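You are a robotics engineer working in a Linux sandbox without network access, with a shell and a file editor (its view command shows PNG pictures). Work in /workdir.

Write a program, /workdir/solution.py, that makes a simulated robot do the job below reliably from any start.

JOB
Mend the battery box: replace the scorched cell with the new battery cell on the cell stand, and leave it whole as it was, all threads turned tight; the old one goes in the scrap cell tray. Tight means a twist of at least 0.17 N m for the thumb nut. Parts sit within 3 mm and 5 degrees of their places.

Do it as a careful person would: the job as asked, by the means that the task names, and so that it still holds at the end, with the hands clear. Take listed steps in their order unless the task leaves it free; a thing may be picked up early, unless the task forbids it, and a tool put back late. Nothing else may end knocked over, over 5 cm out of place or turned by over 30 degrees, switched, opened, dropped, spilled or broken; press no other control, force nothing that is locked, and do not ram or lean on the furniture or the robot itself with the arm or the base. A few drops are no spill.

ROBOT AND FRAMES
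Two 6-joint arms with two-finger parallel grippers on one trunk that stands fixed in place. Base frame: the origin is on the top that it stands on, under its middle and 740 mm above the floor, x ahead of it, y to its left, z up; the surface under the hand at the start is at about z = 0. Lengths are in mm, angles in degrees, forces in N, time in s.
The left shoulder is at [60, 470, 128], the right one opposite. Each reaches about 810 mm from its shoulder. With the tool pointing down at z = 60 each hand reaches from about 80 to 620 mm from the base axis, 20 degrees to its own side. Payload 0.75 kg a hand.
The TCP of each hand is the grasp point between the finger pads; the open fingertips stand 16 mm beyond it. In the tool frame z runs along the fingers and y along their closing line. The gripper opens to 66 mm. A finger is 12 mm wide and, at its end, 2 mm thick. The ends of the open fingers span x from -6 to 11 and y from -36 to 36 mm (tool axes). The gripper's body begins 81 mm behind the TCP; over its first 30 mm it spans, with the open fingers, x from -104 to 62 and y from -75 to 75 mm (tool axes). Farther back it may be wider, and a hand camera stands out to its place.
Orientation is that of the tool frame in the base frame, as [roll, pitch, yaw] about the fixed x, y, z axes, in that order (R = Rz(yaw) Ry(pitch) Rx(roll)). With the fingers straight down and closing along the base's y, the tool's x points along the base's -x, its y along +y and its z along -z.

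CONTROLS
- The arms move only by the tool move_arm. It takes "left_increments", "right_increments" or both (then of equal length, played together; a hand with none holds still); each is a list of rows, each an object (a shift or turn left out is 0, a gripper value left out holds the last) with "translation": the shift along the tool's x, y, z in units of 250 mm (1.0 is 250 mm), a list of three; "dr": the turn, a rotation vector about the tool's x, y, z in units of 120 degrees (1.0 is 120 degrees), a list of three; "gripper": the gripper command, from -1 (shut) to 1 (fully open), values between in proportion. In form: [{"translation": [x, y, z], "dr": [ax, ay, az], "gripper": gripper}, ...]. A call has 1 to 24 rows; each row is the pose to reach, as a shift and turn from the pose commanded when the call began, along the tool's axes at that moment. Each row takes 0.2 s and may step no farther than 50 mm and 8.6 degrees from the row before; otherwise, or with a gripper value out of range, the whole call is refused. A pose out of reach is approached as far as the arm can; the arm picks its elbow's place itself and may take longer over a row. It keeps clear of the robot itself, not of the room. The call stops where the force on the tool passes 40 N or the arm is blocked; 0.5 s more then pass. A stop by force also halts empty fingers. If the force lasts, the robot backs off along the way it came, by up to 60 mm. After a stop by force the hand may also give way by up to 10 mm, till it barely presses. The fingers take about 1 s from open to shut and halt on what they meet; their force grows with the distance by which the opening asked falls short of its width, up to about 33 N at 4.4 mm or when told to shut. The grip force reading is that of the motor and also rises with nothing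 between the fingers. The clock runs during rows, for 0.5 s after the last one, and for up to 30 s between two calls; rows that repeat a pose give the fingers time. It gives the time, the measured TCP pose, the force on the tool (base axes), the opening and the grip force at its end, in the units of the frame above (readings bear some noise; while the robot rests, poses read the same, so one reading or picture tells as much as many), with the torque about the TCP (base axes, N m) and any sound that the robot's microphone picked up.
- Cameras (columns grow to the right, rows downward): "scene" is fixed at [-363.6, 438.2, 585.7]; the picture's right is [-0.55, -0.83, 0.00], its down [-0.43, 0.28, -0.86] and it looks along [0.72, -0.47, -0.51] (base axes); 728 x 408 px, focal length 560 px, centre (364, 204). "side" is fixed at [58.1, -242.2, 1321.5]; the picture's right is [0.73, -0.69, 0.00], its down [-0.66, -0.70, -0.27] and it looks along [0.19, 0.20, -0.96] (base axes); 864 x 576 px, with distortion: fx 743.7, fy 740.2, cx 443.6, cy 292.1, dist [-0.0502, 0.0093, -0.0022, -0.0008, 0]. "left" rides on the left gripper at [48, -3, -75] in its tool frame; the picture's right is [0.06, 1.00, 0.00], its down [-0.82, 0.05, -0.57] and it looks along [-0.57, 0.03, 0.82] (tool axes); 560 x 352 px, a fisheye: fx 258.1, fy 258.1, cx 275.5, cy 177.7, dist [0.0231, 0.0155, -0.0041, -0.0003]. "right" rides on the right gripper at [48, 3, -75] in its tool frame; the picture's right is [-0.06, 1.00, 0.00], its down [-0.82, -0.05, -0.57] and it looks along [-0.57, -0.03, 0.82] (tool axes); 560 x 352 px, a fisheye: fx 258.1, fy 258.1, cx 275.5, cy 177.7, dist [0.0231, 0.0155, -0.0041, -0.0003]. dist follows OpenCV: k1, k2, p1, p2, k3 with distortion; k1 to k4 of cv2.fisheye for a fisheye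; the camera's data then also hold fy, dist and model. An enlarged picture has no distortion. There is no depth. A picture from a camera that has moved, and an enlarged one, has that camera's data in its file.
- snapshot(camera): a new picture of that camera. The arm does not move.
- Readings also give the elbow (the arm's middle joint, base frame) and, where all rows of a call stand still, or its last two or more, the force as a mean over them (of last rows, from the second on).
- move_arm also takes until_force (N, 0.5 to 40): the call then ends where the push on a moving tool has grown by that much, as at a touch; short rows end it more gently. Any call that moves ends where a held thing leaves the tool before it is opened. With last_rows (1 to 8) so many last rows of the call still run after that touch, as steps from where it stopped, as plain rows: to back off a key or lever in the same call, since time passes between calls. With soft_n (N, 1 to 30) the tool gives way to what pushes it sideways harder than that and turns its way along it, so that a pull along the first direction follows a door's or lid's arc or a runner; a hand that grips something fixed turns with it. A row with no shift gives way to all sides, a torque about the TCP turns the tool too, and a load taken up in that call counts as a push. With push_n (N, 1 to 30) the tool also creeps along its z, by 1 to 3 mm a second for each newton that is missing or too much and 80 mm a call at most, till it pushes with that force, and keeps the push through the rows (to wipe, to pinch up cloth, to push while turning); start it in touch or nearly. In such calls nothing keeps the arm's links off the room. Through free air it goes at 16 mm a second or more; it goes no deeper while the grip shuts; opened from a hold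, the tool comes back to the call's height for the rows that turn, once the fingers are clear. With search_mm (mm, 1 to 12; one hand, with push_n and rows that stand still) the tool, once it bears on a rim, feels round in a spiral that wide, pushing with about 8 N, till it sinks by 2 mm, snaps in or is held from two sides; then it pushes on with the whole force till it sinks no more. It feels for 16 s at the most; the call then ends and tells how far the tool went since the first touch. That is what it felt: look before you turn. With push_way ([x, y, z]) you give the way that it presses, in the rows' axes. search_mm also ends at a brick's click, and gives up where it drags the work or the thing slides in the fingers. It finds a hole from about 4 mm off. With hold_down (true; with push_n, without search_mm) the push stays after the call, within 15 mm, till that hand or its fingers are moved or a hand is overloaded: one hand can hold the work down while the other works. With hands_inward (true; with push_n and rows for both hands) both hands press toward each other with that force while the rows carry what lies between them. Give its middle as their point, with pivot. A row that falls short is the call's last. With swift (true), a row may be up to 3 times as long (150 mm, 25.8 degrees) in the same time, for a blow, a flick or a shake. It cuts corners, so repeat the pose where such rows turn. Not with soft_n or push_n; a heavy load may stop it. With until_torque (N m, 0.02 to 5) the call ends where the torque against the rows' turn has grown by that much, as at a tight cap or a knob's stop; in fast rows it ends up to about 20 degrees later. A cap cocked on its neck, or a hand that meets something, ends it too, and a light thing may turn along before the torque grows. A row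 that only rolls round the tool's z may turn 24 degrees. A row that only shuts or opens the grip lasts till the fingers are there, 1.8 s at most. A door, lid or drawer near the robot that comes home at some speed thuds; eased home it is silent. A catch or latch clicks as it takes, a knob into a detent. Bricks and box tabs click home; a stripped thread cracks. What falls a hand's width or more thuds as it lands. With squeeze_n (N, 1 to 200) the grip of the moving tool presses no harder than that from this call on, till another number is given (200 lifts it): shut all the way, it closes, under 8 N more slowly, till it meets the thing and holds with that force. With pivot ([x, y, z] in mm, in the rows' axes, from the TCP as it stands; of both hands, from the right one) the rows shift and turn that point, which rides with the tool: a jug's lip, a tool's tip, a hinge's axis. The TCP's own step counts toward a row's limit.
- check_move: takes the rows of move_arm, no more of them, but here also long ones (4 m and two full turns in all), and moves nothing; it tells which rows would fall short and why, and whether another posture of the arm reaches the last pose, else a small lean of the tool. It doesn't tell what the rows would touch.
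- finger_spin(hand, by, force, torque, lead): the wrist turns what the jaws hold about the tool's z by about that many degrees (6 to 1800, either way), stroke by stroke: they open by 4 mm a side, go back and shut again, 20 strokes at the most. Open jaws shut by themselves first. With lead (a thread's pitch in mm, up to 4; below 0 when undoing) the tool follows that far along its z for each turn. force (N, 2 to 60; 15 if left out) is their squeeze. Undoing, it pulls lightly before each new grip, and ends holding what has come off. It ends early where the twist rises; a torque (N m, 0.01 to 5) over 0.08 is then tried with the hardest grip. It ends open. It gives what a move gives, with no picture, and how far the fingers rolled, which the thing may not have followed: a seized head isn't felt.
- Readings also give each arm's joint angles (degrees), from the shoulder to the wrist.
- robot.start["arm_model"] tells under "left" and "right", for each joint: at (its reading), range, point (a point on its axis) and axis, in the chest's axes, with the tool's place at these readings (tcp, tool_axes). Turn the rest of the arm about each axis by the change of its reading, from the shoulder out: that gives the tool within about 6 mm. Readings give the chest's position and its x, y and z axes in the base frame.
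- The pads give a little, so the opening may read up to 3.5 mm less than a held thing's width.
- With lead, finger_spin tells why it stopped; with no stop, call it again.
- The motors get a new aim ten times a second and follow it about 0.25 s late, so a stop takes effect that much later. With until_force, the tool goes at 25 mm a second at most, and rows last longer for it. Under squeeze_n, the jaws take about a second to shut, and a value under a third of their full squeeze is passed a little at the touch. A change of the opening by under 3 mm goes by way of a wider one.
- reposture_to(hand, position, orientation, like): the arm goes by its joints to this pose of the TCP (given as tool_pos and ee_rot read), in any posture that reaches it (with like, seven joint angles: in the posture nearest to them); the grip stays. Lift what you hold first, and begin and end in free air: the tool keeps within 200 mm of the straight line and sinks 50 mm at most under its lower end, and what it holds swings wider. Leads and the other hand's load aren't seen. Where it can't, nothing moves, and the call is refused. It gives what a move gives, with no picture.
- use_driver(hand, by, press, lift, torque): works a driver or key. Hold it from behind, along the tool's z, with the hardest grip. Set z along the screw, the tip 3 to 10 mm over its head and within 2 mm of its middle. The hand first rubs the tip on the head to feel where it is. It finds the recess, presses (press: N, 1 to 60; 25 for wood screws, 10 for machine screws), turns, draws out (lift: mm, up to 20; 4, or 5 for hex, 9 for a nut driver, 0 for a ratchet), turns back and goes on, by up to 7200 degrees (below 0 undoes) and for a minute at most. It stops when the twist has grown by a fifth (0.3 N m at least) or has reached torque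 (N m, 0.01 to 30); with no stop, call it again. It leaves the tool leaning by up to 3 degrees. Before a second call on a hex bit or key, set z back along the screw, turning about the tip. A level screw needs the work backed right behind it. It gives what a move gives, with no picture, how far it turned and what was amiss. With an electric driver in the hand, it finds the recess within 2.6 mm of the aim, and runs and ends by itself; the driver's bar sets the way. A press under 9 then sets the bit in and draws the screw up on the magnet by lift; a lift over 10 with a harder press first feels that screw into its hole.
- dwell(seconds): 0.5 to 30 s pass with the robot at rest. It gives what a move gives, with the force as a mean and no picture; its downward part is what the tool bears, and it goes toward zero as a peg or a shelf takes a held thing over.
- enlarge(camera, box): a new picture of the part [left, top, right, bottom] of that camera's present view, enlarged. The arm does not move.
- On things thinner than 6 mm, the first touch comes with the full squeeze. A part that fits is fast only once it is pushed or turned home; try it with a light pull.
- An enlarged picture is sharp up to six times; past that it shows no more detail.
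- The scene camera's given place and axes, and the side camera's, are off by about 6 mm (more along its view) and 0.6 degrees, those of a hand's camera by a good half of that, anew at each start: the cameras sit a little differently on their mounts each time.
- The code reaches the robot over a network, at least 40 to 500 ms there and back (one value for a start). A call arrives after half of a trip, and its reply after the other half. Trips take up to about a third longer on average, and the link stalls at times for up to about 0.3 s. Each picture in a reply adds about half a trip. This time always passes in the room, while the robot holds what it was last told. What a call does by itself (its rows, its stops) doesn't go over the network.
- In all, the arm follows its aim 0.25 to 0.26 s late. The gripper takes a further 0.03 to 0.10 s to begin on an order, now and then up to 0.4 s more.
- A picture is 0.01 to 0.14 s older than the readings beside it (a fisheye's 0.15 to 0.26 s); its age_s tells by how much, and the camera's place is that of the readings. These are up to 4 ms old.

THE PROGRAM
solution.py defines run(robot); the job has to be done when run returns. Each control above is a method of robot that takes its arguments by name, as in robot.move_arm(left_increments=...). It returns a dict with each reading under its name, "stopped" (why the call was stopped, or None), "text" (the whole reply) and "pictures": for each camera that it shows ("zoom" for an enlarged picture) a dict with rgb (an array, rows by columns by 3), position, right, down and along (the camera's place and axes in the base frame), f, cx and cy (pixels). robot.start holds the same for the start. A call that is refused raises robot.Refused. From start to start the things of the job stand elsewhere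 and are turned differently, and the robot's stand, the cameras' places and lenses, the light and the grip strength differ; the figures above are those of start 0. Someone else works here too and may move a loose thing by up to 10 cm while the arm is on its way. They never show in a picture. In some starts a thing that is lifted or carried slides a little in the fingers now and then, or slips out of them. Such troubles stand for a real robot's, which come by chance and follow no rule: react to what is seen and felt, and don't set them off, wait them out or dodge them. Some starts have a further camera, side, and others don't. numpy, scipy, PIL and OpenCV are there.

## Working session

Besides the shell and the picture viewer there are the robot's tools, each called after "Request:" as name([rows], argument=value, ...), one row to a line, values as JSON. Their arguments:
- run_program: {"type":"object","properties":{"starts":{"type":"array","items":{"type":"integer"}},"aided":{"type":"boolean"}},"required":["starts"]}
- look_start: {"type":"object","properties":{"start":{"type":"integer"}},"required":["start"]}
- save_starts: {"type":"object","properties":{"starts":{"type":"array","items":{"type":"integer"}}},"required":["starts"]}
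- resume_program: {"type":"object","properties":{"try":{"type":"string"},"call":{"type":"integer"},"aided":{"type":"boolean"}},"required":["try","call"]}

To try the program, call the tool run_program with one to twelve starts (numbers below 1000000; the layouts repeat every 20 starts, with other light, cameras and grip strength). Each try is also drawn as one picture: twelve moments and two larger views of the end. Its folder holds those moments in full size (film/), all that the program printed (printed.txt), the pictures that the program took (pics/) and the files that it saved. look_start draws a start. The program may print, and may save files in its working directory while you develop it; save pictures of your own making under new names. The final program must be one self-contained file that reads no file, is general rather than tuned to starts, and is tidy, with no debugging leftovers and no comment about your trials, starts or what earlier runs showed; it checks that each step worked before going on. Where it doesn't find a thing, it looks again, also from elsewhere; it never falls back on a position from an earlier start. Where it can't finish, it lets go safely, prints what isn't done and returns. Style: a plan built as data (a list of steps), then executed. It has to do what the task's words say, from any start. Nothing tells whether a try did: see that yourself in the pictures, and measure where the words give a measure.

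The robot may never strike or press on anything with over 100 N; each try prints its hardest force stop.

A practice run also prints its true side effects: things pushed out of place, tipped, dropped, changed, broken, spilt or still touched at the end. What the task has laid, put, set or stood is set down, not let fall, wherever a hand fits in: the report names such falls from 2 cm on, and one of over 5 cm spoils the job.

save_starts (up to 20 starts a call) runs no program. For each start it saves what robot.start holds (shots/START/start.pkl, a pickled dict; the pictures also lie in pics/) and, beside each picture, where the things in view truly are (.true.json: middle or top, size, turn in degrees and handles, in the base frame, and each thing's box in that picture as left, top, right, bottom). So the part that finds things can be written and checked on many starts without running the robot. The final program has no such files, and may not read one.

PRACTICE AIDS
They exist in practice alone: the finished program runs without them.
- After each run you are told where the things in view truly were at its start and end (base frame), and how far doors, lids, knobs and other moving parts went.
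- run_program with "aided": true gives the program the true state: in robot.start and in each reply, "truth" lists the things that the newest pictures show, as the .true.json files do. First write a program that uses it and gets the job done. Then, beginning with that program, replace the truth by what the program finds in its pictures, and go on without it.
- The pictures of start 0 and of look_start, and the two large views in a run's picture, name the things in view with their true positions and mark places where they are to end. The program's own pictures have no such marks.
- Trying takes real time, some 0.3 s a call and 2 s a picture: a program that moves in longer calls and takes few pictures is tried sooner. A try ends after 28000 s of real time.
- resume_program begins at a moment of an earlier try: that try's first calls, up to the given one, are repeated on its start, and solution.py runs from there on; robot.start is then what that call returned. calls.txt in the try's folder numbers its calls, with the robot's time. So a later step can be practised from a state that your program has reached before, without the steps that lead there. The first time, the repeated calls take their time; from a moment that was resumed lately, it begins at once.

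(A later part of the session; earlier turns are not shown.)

View /workdir/v/sc0.png

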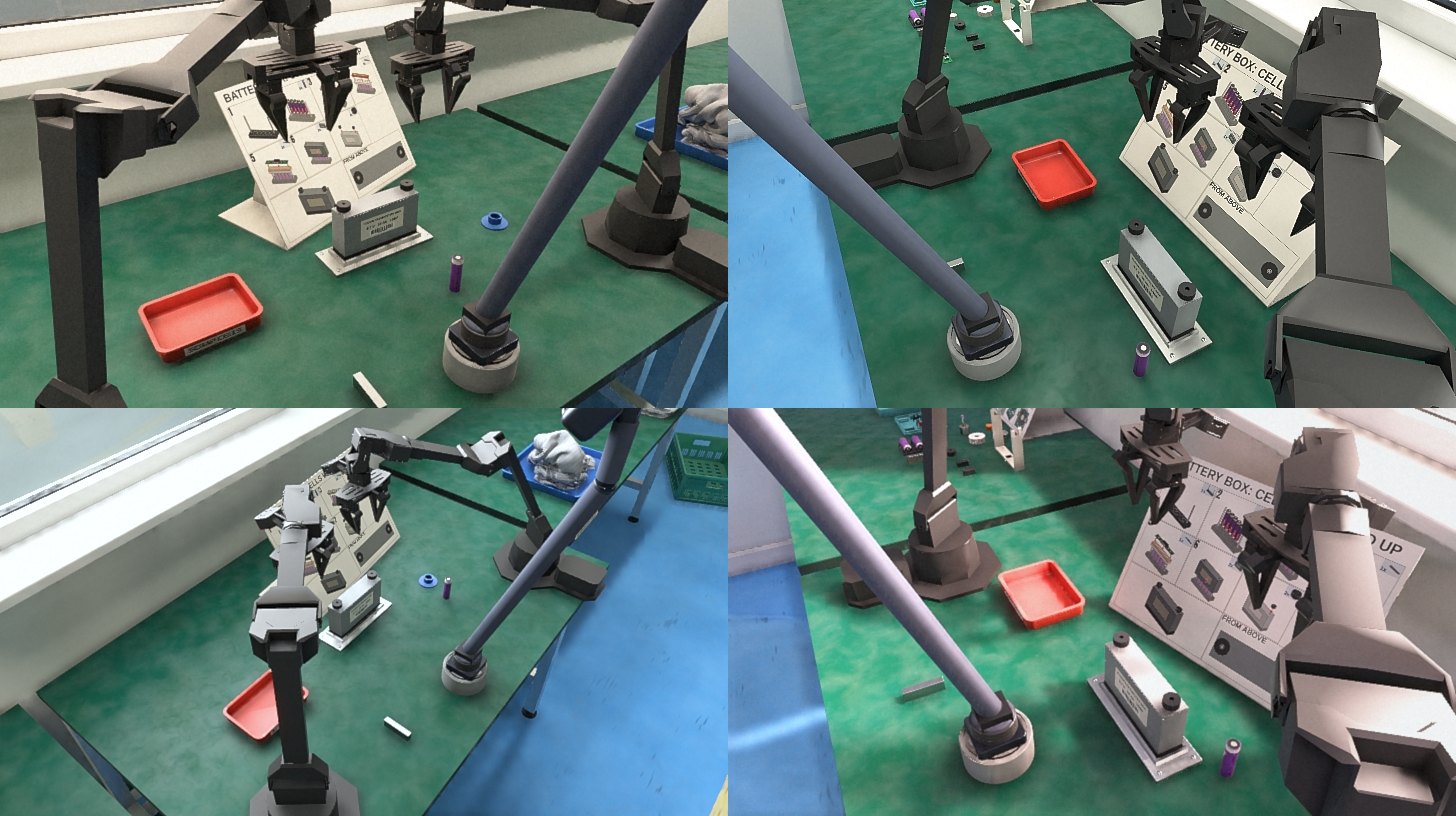

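View /workdir/v/sc4.png

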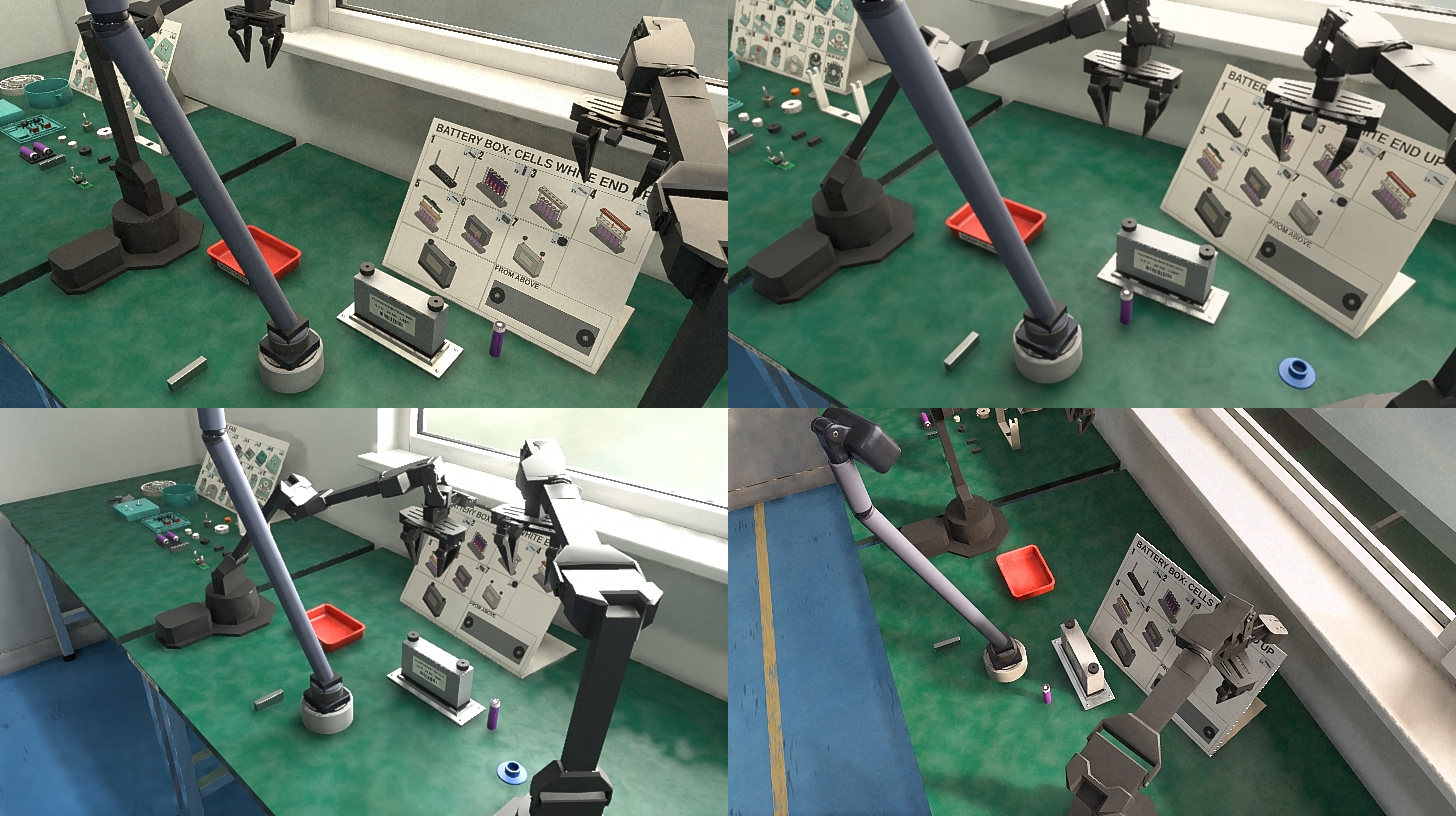

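View /workdir/v/sc8.png

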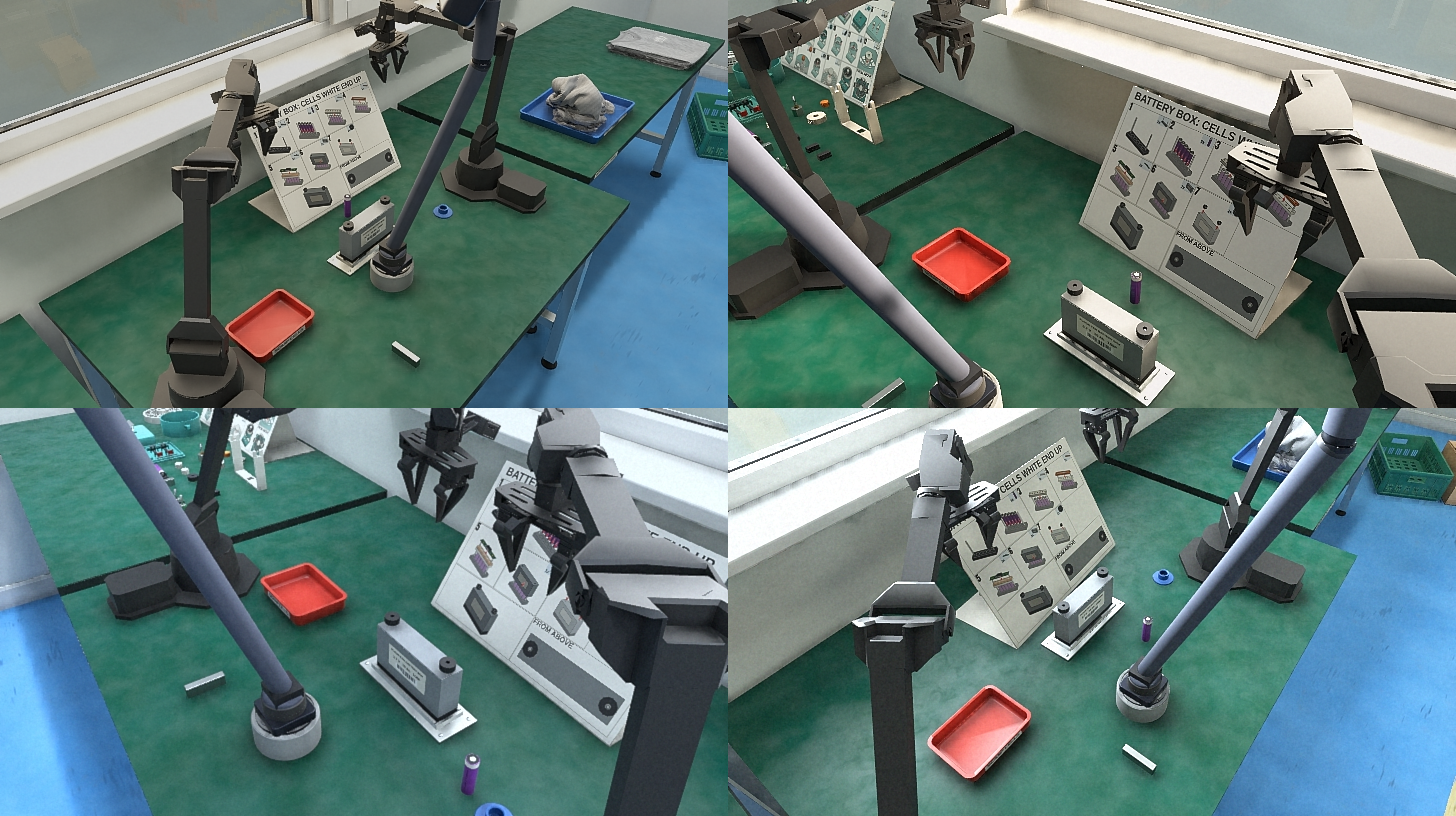

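View /workdir/v/sc12.png

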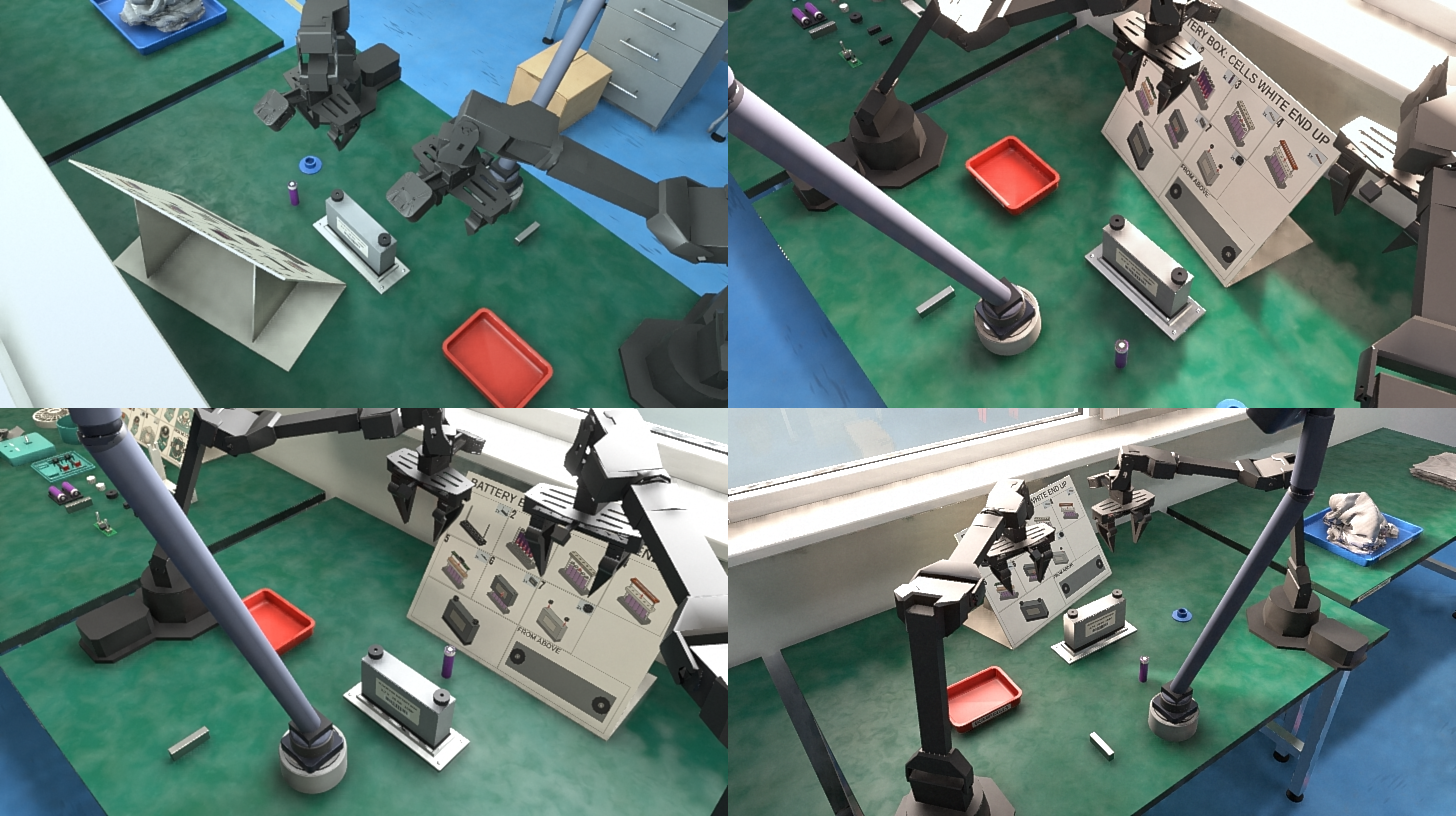

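View /workdir/v/sc16.png

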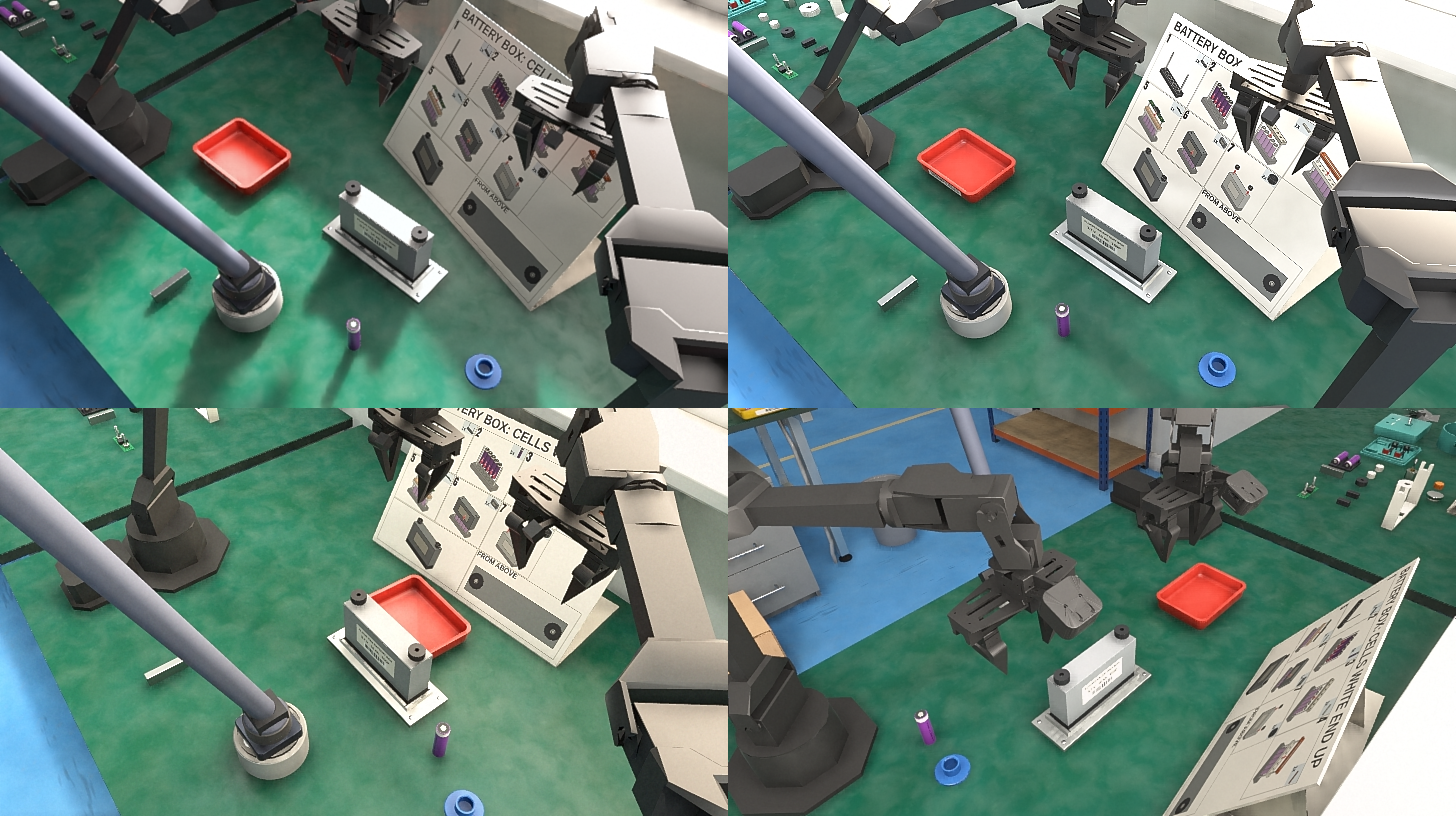

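```bash
cd /workdir; cat > solution.py <<'E'
import cv2, numpy as np
def run(robot):
    r=robot.move_arm(right_increments=[{"translation":[0,-0.16*i,0]} for i in range(1,6)])
    print(r['text'], r['pictures'].keys())
    for i,b in enumerate([[410,135,540,215],[520,150,650,260],[400,185,510,295],[480,220,600,300],[330,255,470,385]]):
        r=robot.enlarge(camera='scene',box=b)
        print(r['text'],{k:(v if k!='rgb' else v.shape) for k,v in r['pictures']['zoom'].items()})
    print([a for a in dir(robot)])
E
```

```text
(no output)
```

Request:
run_program(starts=[4], aided=true)

```text
start 4: the program ran to its end; ended at 4 s after 6 calls; force stops 0; side effects: none; picture: runs/002_start4/film.png
truly, at the start (base frame, mm): battery cell middle [227.0, -236.0, 33.0], turned -121.0 degrees; battery hood middle [160.0, -90.0, 63.0], turned -90.0 degrees; thumb nut middle [160.0, -24.0, 109.0], turned -90.0 degrees; thumb nut middle [160.0, -156.0, 109.0], turned -90.0 degrees; scrap cell tray top [140.0, 240.0, 3.0], turned -90.0 degrees; battery box leaflet middle [382.0, -170.0, 133.0], turned -91.0 degrees; cell stand middle [100.0, -330.0, 9.0], turned -90.0 degrees; cell carrier middle [160.0, -90.0, 60.0], turned -90.0 degrees
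truly, at the end (base frame, mm): battery cell middle [227.0, -236.0, 33.0], turned -121.0 degrees; battery hood middle [160.0, -90.0, 63.0], turned -90.0 degrees; thumb nut middle [160.0, -24.0, 109.0], turned -90.0 degrees; thumb nut middle [160.0, -156.0, 109.0], turned -90.0 degrees; scrap cell tray top [140.0, 240.0, 3.0], turned -90.0 degrees; battery box leaflet middle [382.0, -170.0, 133.0], turned -91.0 degrees; cell stand middle [100.0, -330.0, 9.0], turned -90.0 degrees
.5, -0.2, 104.7, -0.3]
left_elbow: [109.1, 470.0, 430.1]
right_tool_pos: [334.5, -520.3, 307.2]
right_ee_rot: [179.9, -1.2, 179.7]
right_wrist_force: [-7.6, 2.0, -6.2]
right_moment: [-0.03, -0.09, -0.1]
right_grip_width: 65.9
right_finger_force: 0.1
right_joint angles: [-10.3, -12.6, 0.0, 88.5, -0.1, 105.4, -10.1]
right_elbow: [53.0, -468.9, 434.0]
right joints allow a turn about the tool's z of: [180.0, -160.0]
chest position: [0.1, 0.1, 128.0]
chest axes: [[1.0, 0.0, 0.0], [0.0, 1.0, 0.0], [0.0, 0.0, 1.0]] dict_keys([])
5.10 times; it has an f, cx and cy of its own {'position': array([-402.3, -457.9,  707.7]), 'right': array([ 0.6245, -0.781 ,  0.    ]), 'down': array([-0.4273, -0.3417, -0.8371]), 'along': array([ 0.6538,  0.5228, -0.5471]), 'f': 2858.5, 'cx': -202.1, 'cy': 351.9, 'age_s': 0.089, 'rgb': (408, 728, 3)}
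3.71 times; it has an f, cx and cy of its own {'position': array([-402.3, -457.9,  707.7]), 'right': array([ 0.6245, -0.781 ,  0.    ]), 'down': array([-0.4273, -0.3417, -0.8371]), 'along': array([ 0.6538,  0.5228, -0.5471]), 'f': 2078.9, 'cx': -455.7, 'cy': 200.3, 'age_s': 0.096, 'rgb': (408, 728, 3)}
3.71 times; it has an f, cx and cy of its own {'position': array([-402.3, -457.9,  707.7]), 'right': array([ 0.6245, -0.781 ,  0.    ]), 'down': array([-0.4273, -0.3417, -0.8371]), 'along': array([ 0.6538,  0.5228, -0.5471]), 'f': 2078.9, 'cx': 26.5, 'cy': 70.5, 'age_s': 0.1, 'rgb': (408, 728, 3)}
5.10 times; it has an f, cx and cy of its own {'position': array([-402.3, -457.9,  707.7]), 'right': array([ 0.6245, -0.781 ,  0.    ]), 'down': array([-0.4273, -0.3417, -0.8371]), 'along': array([ 0.6538,  0.5228, -0.5471]), 'f': 2858.5, 'cx': -533.6, 'cy': -81.6, 'age_s': 0.094, 'rgb': (408, 728, 3)}
3.14 times; it has an f, cx and cy of its own {'position': array([-402.3, -457.9,  707.7]), 'right': array([ 0.6245, -0.781 ,  0.    ]), 'down': array([-0.4273, -0.3417, -0.8371]), 'along': array([ 0.6538,  0.5228, -0.5471]), 'f': 1759.1, 'cx': 251.0, 'cy': -160.1, 'age_s': 0.094, 'rgb': (408, 728, 3)}
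['Refused', '__class__', '__delattr__', '__dict__', '__dir__', '__doc__', '__eq__', '__firstlineno__', '__format__', '__ge__', '__getattr__', '__getattribute__', '__getstate__', '__gt__', '__hash__', '__init__', '__init_subclass__', '__le__', '__lt__', '__module__', '__ne__', '__new__', '__reduce__', '__reduce_ex__', '__repr__', '__setattr__', '__sizeof__', '__static_attributes__', '__str__', '__subclasshook__', '__weakref__', '_answer', '_n', 'start']
```

```bash
cd /workdir; ls -R runs/002_start4; cat runs/002_start4/calls.txt; python3 -c "
import cv2,numpy as np,glob
fs=sorted(glob.glob('runs/002_start4/pics/*zoom*.png'));print(fs)
ims=[cv2.imread(f) for f in fs]
cv2.imwrite('v/a.png',np.vstack([np.hstack(ims[:2]),np.hstack([ims[2],ims[4]])]))
"
```

```text
runs/002_start4:
calls.txt
film
film.png
pics
printed.txt
solution.py

runs/002_start4/film:
00_0s.png
01_0s.png
02_0s.png
03_0s.png
04_0s.png
05_0s.png
06_4s.png
07_4s.png
08_4s.png
09_4s.png
10_4s.png
11_4s.png

runs/002_start4/pics:
000_left.json
000_left.png
000_right.json
000_right.png
000_scene.json
000_scene.png
000_side.json
000_side.png
002_zoom.json
002_zoom.png
003_zoom.json
003_zoom.png
004_zoom.json
004_zoom.png
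005_zoom.json
005_zoom.png
006_zoom.json
006_zoom.png
1 1.7 s move_arm
2 2.0 s enlarge
3 2.6 s enlarge
4 3.0 s enlarge
5 3.5 s enlarge
6 4.1 s enlarge
['runs/002_start4/pics/002_zoom.png', 'runs/002_start4/pics/003_zoom.png', 'runs/002_start4/pics/004_zoom.png', 'runs/002_start4/pics/005_zoom.png', 'runs/002_start4/pics/006_zoom.png']
```

View /workdir/v/a.png

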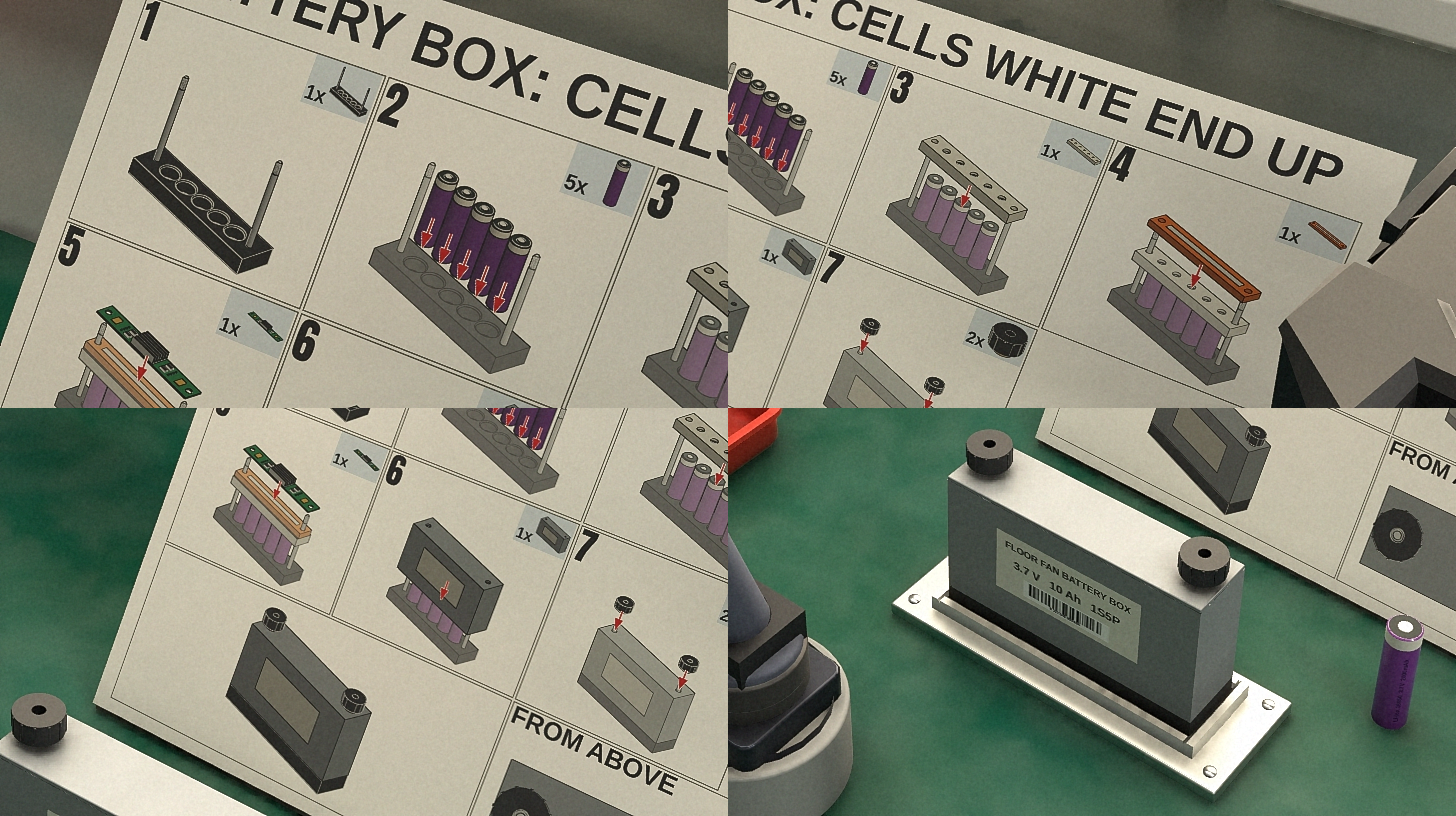

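```bash
cd /workdir; mkdir -p dev; cat > dev/geo.py <<'E'
import numpy as np, cv2, json, pickle
from scipy.spatial.transform import Rotation as Rot
from scipy.optimize import least_squares
def camT(p):
    R=np.array([p['right'],p['down'],p['along']],float).T
    u,_,v=np.linalg.svd(R); T=np.eye(4); T[:3,:3]=u@v; T[:3,3]=p['position']; return T
def proj(p,T,X):
    Xc=(np.asarray(X,float)-T[:3,3])@T[:3,:3]
    fx=p['f'];fy=p.get('fy',fx);m=p.get('model')
    if m=='fisheye':
        r=np.hypot(Xc[...,0],Xc[...,1]);th=np.arctan2(r,Xc[...,2]);k=p['dist']
        td=th*(1+k[0]*th**2+k[1]*th**4+k[2]*th**6+k[3]*th**8);s=td/np.maximum(r,1e-9)
        x,y=Xc[...,0]*s,Xc[...,1]*s
    else:
        x,y=Xc[...,0]/Xc[...,2],Xc[...,1]/Xc[...,2]
        if m=='radial':
            k=p['dist'];r2=x*x+y*y;g=1+k[0]*r2+k[1]*r2**2+k[4]*r2**3
            x,y=x*g+2*k[2]*x*y+k[3]*(r2+2*x*x),y*g+k[2]*(r2+2*y*y)+2*k[3]*x*y
    return np.stack([fx*x+p['cx'],fy*y+p['cy']],-1)
def corners(t):
    s=np.array(t['size'])/2;c=np.array(t['centre'],float);c[2]=np.mean(t['foot_top_z'])
    P=np.array([[a,b,d] for a in(-1,1) for b in(-1,1) for d in(-1,1)])*s
    return Rot.from_euler('z',t['yaw'],degrees=True).apply(P)+c
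def pert(T,x):
    U=T.copy();U[:3,:3]=Rot.from_rotvec(x[3:6],degrees=True).as_matrix()@T[:3,:3];U[:3,3]+=x[:3];return U
def fit_true(p,things,shape):
    T=camT(p);H,W=shape[:2]
    th=[t for t in things if 'box' in t and 'centre' in t and t['name'] in('battery hood','thumb nut','cell stand','scrap cell tray','steel weight')]
    def res(x):
        U=pert(T,x);r=[]
        for t in th:
            uv=proj(p,U,corners(t));b=np.r_[uv.min(0),uv.max(0)];o=np.array(t['box'])
            ok=(o>0)&(o<[W,H,W,H])
            r+=list((b-o)[ok])
        return np.r_[r,x[:3]*0.02,x[3:]*0.02]
    s=least_squares(res,np.zeros(6),loss='soft_l1')
    return s.x,np.sqrt(np.mean(s.fun**2)),len(s.fun)-6
E
cat > dev/t1.py <<'E'
from geo import *
np.set_printoptions(precision=1,suppress=True,linewidth=150)
for s in range(20):
    st=pickle.load(open(f'../shots/{s}/start.pkl','rb'))
    for c in ['scene','right','left']:
        p=st['pictures'][c];th=json.load(open(f'../shots/{s}/pics/000_{c}.true.json'))['things']
        x,e,n=fit_true(p,th,p['rgb'].shape)
        extra=''
        if c!='scene':
            R=Rot.from_euler('xyz',st[c+'_ee_rot'],degrees=True).as_matrix()
            extra=(R.T@(p['position']-st[c+'_tool_pos']), np.round(R.T@p['along'],2).tolist(),p['f'],p['cx'],p['cy'],p.get('model'),p['rgb'].shape)
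        else: extra=p.get('model')
        print(s,c,x,round(e,2),n,extra)
E
cd dev; python3 t1.py
```

```text
0 scene [-5.  15.6  2.5 -1.1  0.5 -0.4] 2.51 23 None
0 right [11.9  2.7 -6.7 -1.   0.1  1.3] 4.97 17 (array([ 47.6,   3.2, -75. ]), [-0.57, -0.03, 0.82], 258.1, 275.5, 177.7, 'fisheye', (352, 560, 3))
0 left [-14.3  11.   -6.3  -2.6  -2.    1.2] 3.66 22 (array([ 48.5,  -2.8, -74.4]), [-0.57, 0.04, 0.82], 258.1, 275.5, 177.7, 'fisheye', (352, 560, 3))
1 scene [-57.4   9.6  15.8  -2.7  -4.7  -0. ] 4.97 20 None
1 right [13.1 -8.5 -2.5 -0.6  2.7  3.6] 6.11 14 (array([ 47.6,   3.4, -74.9]), [-0.57, -0.04, 0.82], 258.1, 275.5, 177.7, 'fisheye', (352, 560, 3))
1 left [ -4.    1.2 -20.7  -8.4   2.7   1.3] 9.3 15 (array([ 48.5,  -2.6, -74.3]), [-0.57, 0.03, 0.82], 258.1, 275.5, 177.7, 'fisheye', (352, 560, 3))
2 scene [ 8.4 39.3  5.2 -1.2  0.6 -0.6] 2.03 24 None
2 right [24.  -7.5  3.9  2.   8.8  0.1] 6.79 17 (array([ 48.1,   2.6, -75.3]), [-0.57, -0.03, 0.82], 258.1, 275.5, 177.7, 'fisheye', (352, 560, 3))
2 left [-13.1   0.3 -13.2  -3.6  -3.4   1.5] 5.36 20 (array([ 47.3,  -2.9, -74.2]), [-0.57, 0.03, 0.82], 258.1, 275.5, 177.7, 'fisheye', (352, 560, 3))
3 scene [-11.4 -10.2  15.5  -0.7  -0.4  -0.6] 1.98 20 None
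3 right [ 66.8 -28.7 -55.9   3.4  26.1 -10.6] 10.27 12 (array([ 48.5,   3.6, -75.1]), [-0.57, -0.03, 0.82], 258.1, 275.5, 177.7, 'fisheye', (352, 560, 3))
3 left [-36.6   7.7 -27.2  -6.3  -4.5  -5.1] 10.65 13 (array([ 48.3,  -3.2, -73.7]), [-0.57, 0.03, 0.82], 258.1, 275.5, 177.7, 'fisheye', (352, 560, 3))
4 scene [-84.  -12.2 -53.1   0.8  -5.9  -1.2] 2.05 12 None
4 right [-255.7  103.6   -2.2  -20.8  -45.6  -56.7] 3.97 8 (array([ 48.6,   2.6, -75.1]), [-0.58, -0.04, 0.82], 258.1, 275.5, 177.7, 'fisheye', (352, 560, 3))
4 left [0. 0. 0. 0. 0. 0.] 0.0 0 (array([ 47.6,  -3.1, -74. ]), [-0.57, 0.03, 0.82], 258.1, 275.5, 177.7, 'fisheye', (352, 560, 3))
5 scene [-28.5  -1.4 -25.4   0.6  -1.9  -0.6] 3.78 24 None
5 right [ 59.7  -7.8 -93.3   1.3  35.5 -13.8] 6.28 11 (array([ 47.5,   3.5, -75.1]), [-0.57, -0.03, 0.82], 258.1, 275.5, 177.7, 'fisheye', (352, 560, 3))
5 left [  9.3  14.  -11.1  -3.7   5.9  -0.7] 8.18 15 (array([ 48.6,  -2.7, -74.3]), [-0.57, 0.03, 0.82], 258.1, 275.5, 177.7, 'fisheye', (352, 560, 3))
6 scene [-16.2   1.6  11.    0.3  -0.2   0.3] 4.0 24 None
6 right [-19.7  -3.5  -3.2  -2.6  -7.3   4.6] 5.97 13 (array([ 47.6,   2.9, -75.3]), [-0.57, -0.03, 0.82], 258.1, 275.5, 177.7, 'fisheye', (352, 560, 3))
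6 left [-15.6   1.9 -28.7  -3.3  -3.1  -1.3] 10.62 13 (array([ 48.3,  -2.3, -74.1]), [-0.57, 0.03, 0.82], 258.1, 275.5, 177.7, 'fisheye', (352, 560, 3))
7 scene [-40.4   2.1  -2.   -0.4  -2.3   0. ] 1.15 16 None
7 right [ 12.  -12.6  -1.1   2.9  -4.4   9. ] 9.13 7 (array([ 48.2,   2.2, -75.3]), [-0.57, -0.03, 0.82], 258.1, 275.5, 177.7, 'fisheye', (352, 560, 3))
7 left [ 0.2 -0.6 -1.1  3.2 -3.1  6.4] 0.06 2 (array([ 47.7,  -2.5, -74.2]), [-0.57, 0.04, 0.82], 258.1, 275.5, 177.7, 'fisheye', (352, 560, 3))
8 scene [-52.9 -12.5  -8.6  -0.1  -2.1   1.3] 1.35 16 None
8 right [0. 0. 0. 0. 0. 0.] 0.0 0 (array([ 48.2,   2.9, -75.2]), [-0.57, -0.03, 0.82], 258.1, 275.5, 177.7, 'fisheye', (352, 560, 3))
8 left [ -1.7 155.8  -7.9 -21.2   3.3  -1.5] 1.48 4 (array([ 48.1,  -2.4, -74.1]), [-0.57, 0.03, 0.82], 258.1, 275.5, 177.7, 'fisheye', (352, 560, 3))
9 scene [-98.1  29.2   2.9  -2.4  -6.3  -0.7] 2.11 16 None
9 right [ 43.3   0.  -63.6  -0.9  24.2 -14.9] 12.79 12 (array([ 47.7,   2.5, -75.2]), [-0.57, -0.04, 0.82], 258.1, 275.5, 177.7, 'fisheye', (352, 560, 3))
9 left [ -49.7  -43.2 -142.2    1.7   74.5   43. ] 8.55 5 (array([ 47.5,  -2.5, -73.9]), [-0.57, 0.03, 0.82], 258.1, 275.5, 177.7, 'fisheye', (352, 560, 3))
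10 scene [-42.1   0.5   5.3  -1.2  -3.6   0.1] 4.5 19 None
10 right [ 120.9  -25.2 -164.9    2.2   52.3  -12.6] 7.11 11 (array([ 47.5,   2.9, -75.1]), [-0.57, -0.03, 0.82], 258.1, 275.5, 177.7, 'fisheye', (352, 560, 3))
10 left [-166.     4.1  -25.4    1.2  -33.2    1.2] 8.97 9 (array([ 47.9,  -2.4, -73.9]), [-0.57, 0.04, 0.82], 258.1, 275.5, 177.7, 'fisheye', (352, 560, 3))
11 scene [-33.6  13.2 -12.3  -0.7  -2.5   0.4] 2.16 20 None
11 right [-35.2  -3.8  -0.8   3.9  -9.4   6. ] 5.61 13 (array([ 48.4,   2.7, -75.2]), [-0.57, -0.03, 0.82], 258.1, 275.5, 177.7, 'fisheye', (352, 560, 3))
11 left [ -8.9   2.1 -42.3  -6.    7.2  -5.4] 14.77 12 (array([ 47.5,  -3.4, -74.1]), [-0.58, 0.04, 0.82], 258.1, 275.5, 177.7, 'fisheye', (352, 560, 3))
12 scene [ 7.8 25.4  3.5 -1.5  1.2 -0. ] 2.5 23 None
12 right [ 1.9 -3.1  8.8 -1.   3.1  0.1] 6.71 19 (array([ 47. ,   2.7, -73.3]), [-0.57, -0.03, 0.82], 258.1, 275.5, 177.7, 'fisheye', (352, 560, 3))
12 left [-3.2 14.  -7.1 -2.3  0.9 -3.7] 2.28 22 (array([ 47.7,  -3.1, -74. ]), [-0.57, 0.03, 0.82], 258.1, 275.5, 177.7, 'fisheye', (352, 560, 3))
13 scene [-77.9  30.8  -5.3  -2.1  -4.8   0.2] 4.64 19 None
13 right [ 22.2 -18.7 -43.1   4.8  23.6 -14.3] 8.33 12 (array([ 48. ,   2.1, -75.5]), [-0.57, -0.03, 0.82], 258.1, 275.5, 177.7, 'fisheye', (352, 560, 3))
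13 left [-97.   35.1  -6.   -7.  -14.1  -3.3] 11.81 13 (array([ 47.4,  -2.6, -74. ]), [-0.57, 0.03, 0.82], 258.1, 275.5, 177.7, 'fisheye', (352, 560, 3))
14 scene [-92.  -28.1 -28.2  -1.6  -7.5   2.3] 3.58 16 None
14 right [ 107.2  -37.6 -126.9    2.9   38.7   -9.5] 7.48 11 (array([ 48. ,   2.3, -75.1]), [-0.57, -0.04, 0.82], 258.1, 275.5, 177.7, 'fisheye', (352, 560, 3))
14 left [ -7.4  97.2  -6.8   6.2 -24.2  30.5] 0.67 4 (array([ 47.7,  -2.5, -74.3]), [-0.57, 0.03, 0.82], 258.1, 275.5, 177.7, 'fisheye', (352, 560, 3))
15 scene [ 7.5 16.7 61.4 -0.1  1.8 -0.3] 2.68 24 None
15 right [ 8.3  7.3 -7.4 -0.9  1.3 -0.2] 6.69 17 (array([ 47.5,   2.7, -75.3]), [-0.57, -0.04, 0.82], 258.1, 275.5, 177.7, 'fisheye', (352, 560, 3))
15 left [ -9.6  -2.9 -12.1  -5.2  -1.1   1.1] 4.85 19 (array([ 47.8,  -2.2, -74.2]), [-0.57, 0.03, 0.82], 258.1, 275.5, 177.7, 'fisheye', (352, 560, 3))
16 scene [-25.2  18.3  19.   -1.3  -0.9  -0.8] 3.82 24 None
16 right [-21.4  10.  -11.7   1.6 -16.6  14.5] 10.23 13 (array([ 47.3,   3. , -75.3]), [-0.57, -0.03, 0.82], 258.1, 275.5, 177.7, 'fisheye', (352, 560, 3))
16 left [-20.9   1.9 -18.2  -2.2  -2.9  -0.5] 9.84 13 (array([ 48. ,  -2.5, -74.2]), [-0.57, 0.03, 0.82], 258.1, 275.5, 177.7, 'fisheye', (352, 560, 3))
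17 scene [-25.5  13.5  12.3  -1.4  -0.4  -0.9] 3.71 24 None
17 right [-80.1 -23.7  20.8   2.9 -20.    5.8] 10.54 12 (array([ 47.6,   2.4, -75.3]), [-0.57, -0.03, 0.82], 258.1, 275.5, 177.7, 'fisheye', (352, 560, 3))
17 left [-21.    6.8 -13.1  -2.1  -4.5   3.8] 11.31 13 (array([ 47.6,  -2.5, -74. ]), [-0.57, 0.03, 0.82], 258.1, 275.5, 177.7, 'fisheye', (352, 560, 3))
18 scene [ 8.5 -5.6 29.  -0.7  1.6  1.7] 4.97 19 None
18 right [-80.3  34.6  -1.8  -3.  -13.2   1.6] 5.74 12 (array([ 47.8,   3.4, -74.9]), [-0.57, -0.04, 0.82], 258.1, 275.5, 177.7, 'fisheye', (352, 560, 3))
18 left [-17.   -6.8 -10.4  -1.9  -1.5  -9. ] 10.36 12 (array([ 48.2,  -2.7, -74.4]), [-0.57, 0.03, 0.82], 258.1, 275.5, 177.7, 'fisheye', (352, 560, 3))
19 scene [47.8  6.4 18.6 -2.   3.6  0.9] 4.04 20 None
19 right [15.5  0.7 -5.8  3.6  2.7  2.2] 5.39 17 (array([ 47.5,   2.7, -75. ]), [-0.57, -0.03, 0.82], 258.1, 275.5, 177.7, 'fisheye', (352, 560, 3))
19 left [-13.3  -1.6 -17.8  -4.9  -3.2  -1.4] 5.49 18 (array([ 48.3,  -2.7, -74. ]), [-0.57, 0.04, 0.82], 258.1, 275.5, 177.7, 'fisheye', (352, 560, 3))
```

```bash
cd /workdir; cat > dev/lib0.py <<'E'
import numpy as np, cv2, pickle, time
from scipy.spatial.transform import Rotation as Rot
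np.set_printoptions(precision=1,suppress=True,linewidth=170)
def down(h):
    return Rot.from_euler('z',h,degrees=True).as_matrix()@np.diag([-1.,1,-1])
class Bot:
    def __init__(s,robot):
        s.r=robot; s.last=dict(robot.start); s.log=[]
    def upd(s,r):
        s.last.update(r); return r
    def p(s,h): return np.array(s.last[h+'_tool_pos'],float)
    def R(s,h): return Rot.from_euler('xyz',s.last[h+'_ee_rot'],degrees=True).as_matrix()
    def F(s,h): return np.array(s.last[h+'_wrist_force'],float)
    def step(s,h,d=(0,0,0),w=(0,0,0),grip=None,speed=40,hold=0,**kw):
        R=s.R(h); d=R.T@np.array(d,float); w=R.T@np.array(w,float)
        n=int(max(1,np.ceil(np.linalg.norm(d)/speed),np.ceil(np.linalg.norm(w)/8.0)))
        n=min(n,24-hold)
        rows=[{'translation':list(d*min(i,n)/n/250),'dr':list(w*min(i,n)/n/120)} for i in range(1,n+1+hold)]
        if grip is not None:
            for r in rows: r['gripper']=float(np.clip(grip/33-1,-1,1))
        return s.upd(s.r.move_arm(**{h+'_increments':rows},**kw))
    def go(s,h,p,R,it=1,**kw):
        for i in range(it):
            r=s.step(h,np.array(p)-s.p(h),Rot.from_matrix(R@s.R(h).T).as_rotvec(degrees=True),**kw)
            if r['stopped']: print('stopped',r['stopped'])
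        return r
    def err(s,h,p,R): return s.p(h)-p,Rot.from_matrix(s.R(h)@R.T).as_rotvec(degrees=True)
    def snap(s,cam,tag='',box=None):
        r=s.r.snapshot(camera=cam) if box is None else s.r.enlarge(camera=cam,box=box)
        pic=list(r['pictures'].values())[0]
        s.log.append(dict(tag=tag,cam=cam,pic=pic,state={k:v for k,v in s.last.items() if k not in('pictures','text')},truth=r.get('truth')))
        return pic,r.get('truth')
    def save(s): pickle.dump(s.log,open('log.pkl','wb'))
E
cat > dev/e1.py <<'E'
def run(robot):
    b=Bot(robot); t0=time.time()
    b.go('left',[300,300,260],down(-40))
    R=down(90); h='right'
    for p in ([210,-110,260],[210,-60,200],[210,-40,150]):
        for i in range(3):
            r=b.go(h,p,R); print(p,b.err(h,p,R),b.F(h),r['t'])
        b.snap(h)
    print(r['text'])
    b.snap(h,box=[0,0,560,352]); b.snap(h,box=[140,88,420,264])
    _,t=b.snap('scene'); print(t)
    for ax in range(3):
        for sg in (1,-1):
            p0=b.p(h); out=[]
            for i in range(8):
                d=np.zeros(3); d[ax]=sg
                b.step(h,d); out.append(b.p(h)-p0)
            print(ax,sg,np.array(out).T.tolist() and '\n'+str(np.array(out).T),b.F(h))
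    b.step(h,grip=0); b.snap(h); b.snap(h,box=[210,100,350,190])
    print(time.time()-t0)
    b.save()
E
cat dev/lib0.py dev/e1.py > solution.py
```

```text
(no output)
```

Request:
run_program(starts=[10], aided=true)

```text
start 10: the program ran to its end; ended at 61 s after 67 calls; force stops 0; side effects: none; picture: runs/003_start10/film.png
truly, at the start (base frame, mm): battery cell middle [155.0, -224.0, 33.0], turned 30.0 degrees; battery hood middle [210.0, -40.0, 63.0], turned -90.0 degrees; thumb nut middle [210.0, 26.0, 109.0], turned -90.0 degrees; thumb nut middle [210.0, -106.0, 109.0], turned -90.0 degrees; scrap cell tray top [190.0, 290.0, 3.0], turned -90.0 degrees; battery box leaflet middle [477.0, -81.0, 133.0], turned -92.0 degrees; cell carrier middle [210.0, -40.0, 60.0], turned -90.0 degrees; cell stand middle [150.0, -280.0, 9.0], turned -90.0 degrees; scrap cell tray middle [190.0, 290.0, 15.0], turned -90.0 degrees
truly, at the end (base frame, mm): battery cell middle [155.0, -224.0, 33.0], turned 30.0 degrees; battery hood middle [210.0, -40.0, 63.0], turned -90.0 degrees; thumb nut middle [210.0, 26.0, 109.0], turned -90.0 degrees; thumb nut middle [210.0, -106.0, 109.0], turned -90.0 degrees; scrap cell tray top [190.0, 290.0, 3.0], turned -90.0 degrees; cell carrier middle [210.0, -40.0, 60.0], turned -90.0 degrees; battery box leaflet middle [477.0, -81.0, 133.0], turned -92.0 degrees; scrap cell tray middle [190.0, 290.0, 15.0], turned -90.0 degrees; cell stand middle [150.0, -280.0, 9.0], turned -90.0 degrees; steel weight middle [-65.0, 160.0, 10.0], turned -92.0 degrees
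82.7, -19.2]
right_elbow: [112.0, -319.1, 388.9]
right joints allow a turn about the tool's z of: [190.0, -150.0]
chest position: [-0.0, 0.0, 128.0]
chest axes: [[1.0, 0.0, 0.0], [0.0, 1.0, 0.0], [0.0, 0.0, 1.0]]
[{'name': 'battery cell', 'centre': [155.0, -224.0, 33.0], 'size': [18.0, 18.0, 65.0], 'yaw': 30.0, 'tilt': 0, 'foot_top_z': [0.0, 65.0]}, {'name': 'battery hood', 'centre': [210.0, -40.0, 63.0], 'size': [156.0, 40.0, 77.0], 'yaw': -90.0, 'tilt': 0, 'foot_top_z': [24.0, 101.0]}, {'name': 'thumb nut', 'centre': [210.0, 26.0, 109.0], 'size': [24.0, 24.0, 15.0], 'yaw': -90.0, 'tilt': 0, 'foot_top_z': [101.0, 116.0]}, {'name': 'thumb nut', 'centre': [210.0, -106.0, 109.0], 'size': [24.0, 24.0, 15.0], 'yaw': -90.0, 'tilt': 0, 'foot_top_z': [101.0, 116.0]}, {'name': 'scrap cell tray', 'top': [190.0, 290.0, 3.0], 'size': [134.0, 94.0], 'yaw': -90.0}, {'name': 'cell carrier', 'centre': [210.0, -40.0, 60.0], 'size': [156.0, 40.0, 103.0], 'yaw': -90.0, 'tilt': 0, 'foot_top_z': [8.0, 111.0]}, {'name': 'battery box leaflet', 'centre': [477.0, -81.0, 133.0], 'size': [420.0, 193.0, 265.0], 'yaw': -92.0, 'tilt': 0, 'foot_top_z': [0.0, 265.0]}, {'name': 'scrap cell tray', 'centre': [190.0, 290.0, 15.0], 'size': [150.0, 110.0, 30.0], 'yaw': -90.0, 'tilt': 0, 'foot_top_z': [0.0, 30.0]}, {'name': 'cell stand', 'centre': [150.0, -280.0, 9.0], 'size': [52.0, 52.0, 18.0], 'yaw': -90.0, 'tilt': 0, 'foot_top_z': [0.0, 18.0]}, {'name': 'steel weight', 'centre': [-65.0, 160.0, 10.0], 'size': [12.0, 64.0, 20.0], 'yaw': -92.0, 'tilt': 0, 'foot_top_z': [0.0, 20.0]}]
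0 1 
[[ 0.   0.1  0.   0.1  1.3  2.9  3.2  4.5]
 [ 0.2  0.4  0.1  0.2 -0.3 -0.8 -0.9 -0.9]
 [ 0.  -0.1 -0.2 -0.2 -0.1 -0.3 -0.3 -0.3]] [-2.7 -4.3 -0.3]
0 -1 
[[ 0.1  0.2  0.1  0.3  0.3  0.2 -1.2 -1.3]
 [ 0.   0.1 -0.2  0.1  0.1  0.2  0.3  0.3]
 [ 0.   0.   0.   0.   0.  -0.1 -0.4 -0.5]] [2.1 4.6 1.9]
1 1 
[[-1.4 -1.4 -1.4 -1.1 -1.2 -1.3 -1.8 -1.8]
 [ 0.2  0.2  0.6  1.9  3.   4.2  4.5  5.6]
 [-0.3 -0.3 -0.6  0.   0.4  0.3  0.3  1.2]] [-2.9 -9.8 -2.6]
1 -1 
[[ 0.2  0.2  0.2 -0.2 -0.3 -0.5 -1.1 -1.3]
 [ 0.7  0.7  0.9  0.3 -0.4 -1.4 -2.3 -3.5]
 [-0.4 -0.5 -0.6 -1.2 -2.3 -4.8 -6.8 -8.5]] [ 4.8 11.8  1.1]
2 1 
[[-0.2 -0.2 -0.8 -0.9 -0.9 -0.8 -0.9 -0.9]
 [-0.6 -0.8 -1.6 -1.9 -2.8 -2.7 -3.1 -3.4]
 [ 0.8  1.6  1.9  2.3  2.7  3.7  4.2  5.5]] [ 0.6 -0.1 -4.3]
2 -1 
[[ 0.1  0.2  0.4  0.6  0.6  1.   1.   1. ]
 [ 1.3  2.1  2.6  2.7  2.7  3.8  3.7  3.5]
 [ 0.8  0.9  1.   1.2  1.2  1.2  0.4 -0.8]] [1.9 6.8 1.9]
67.98099660873413
```

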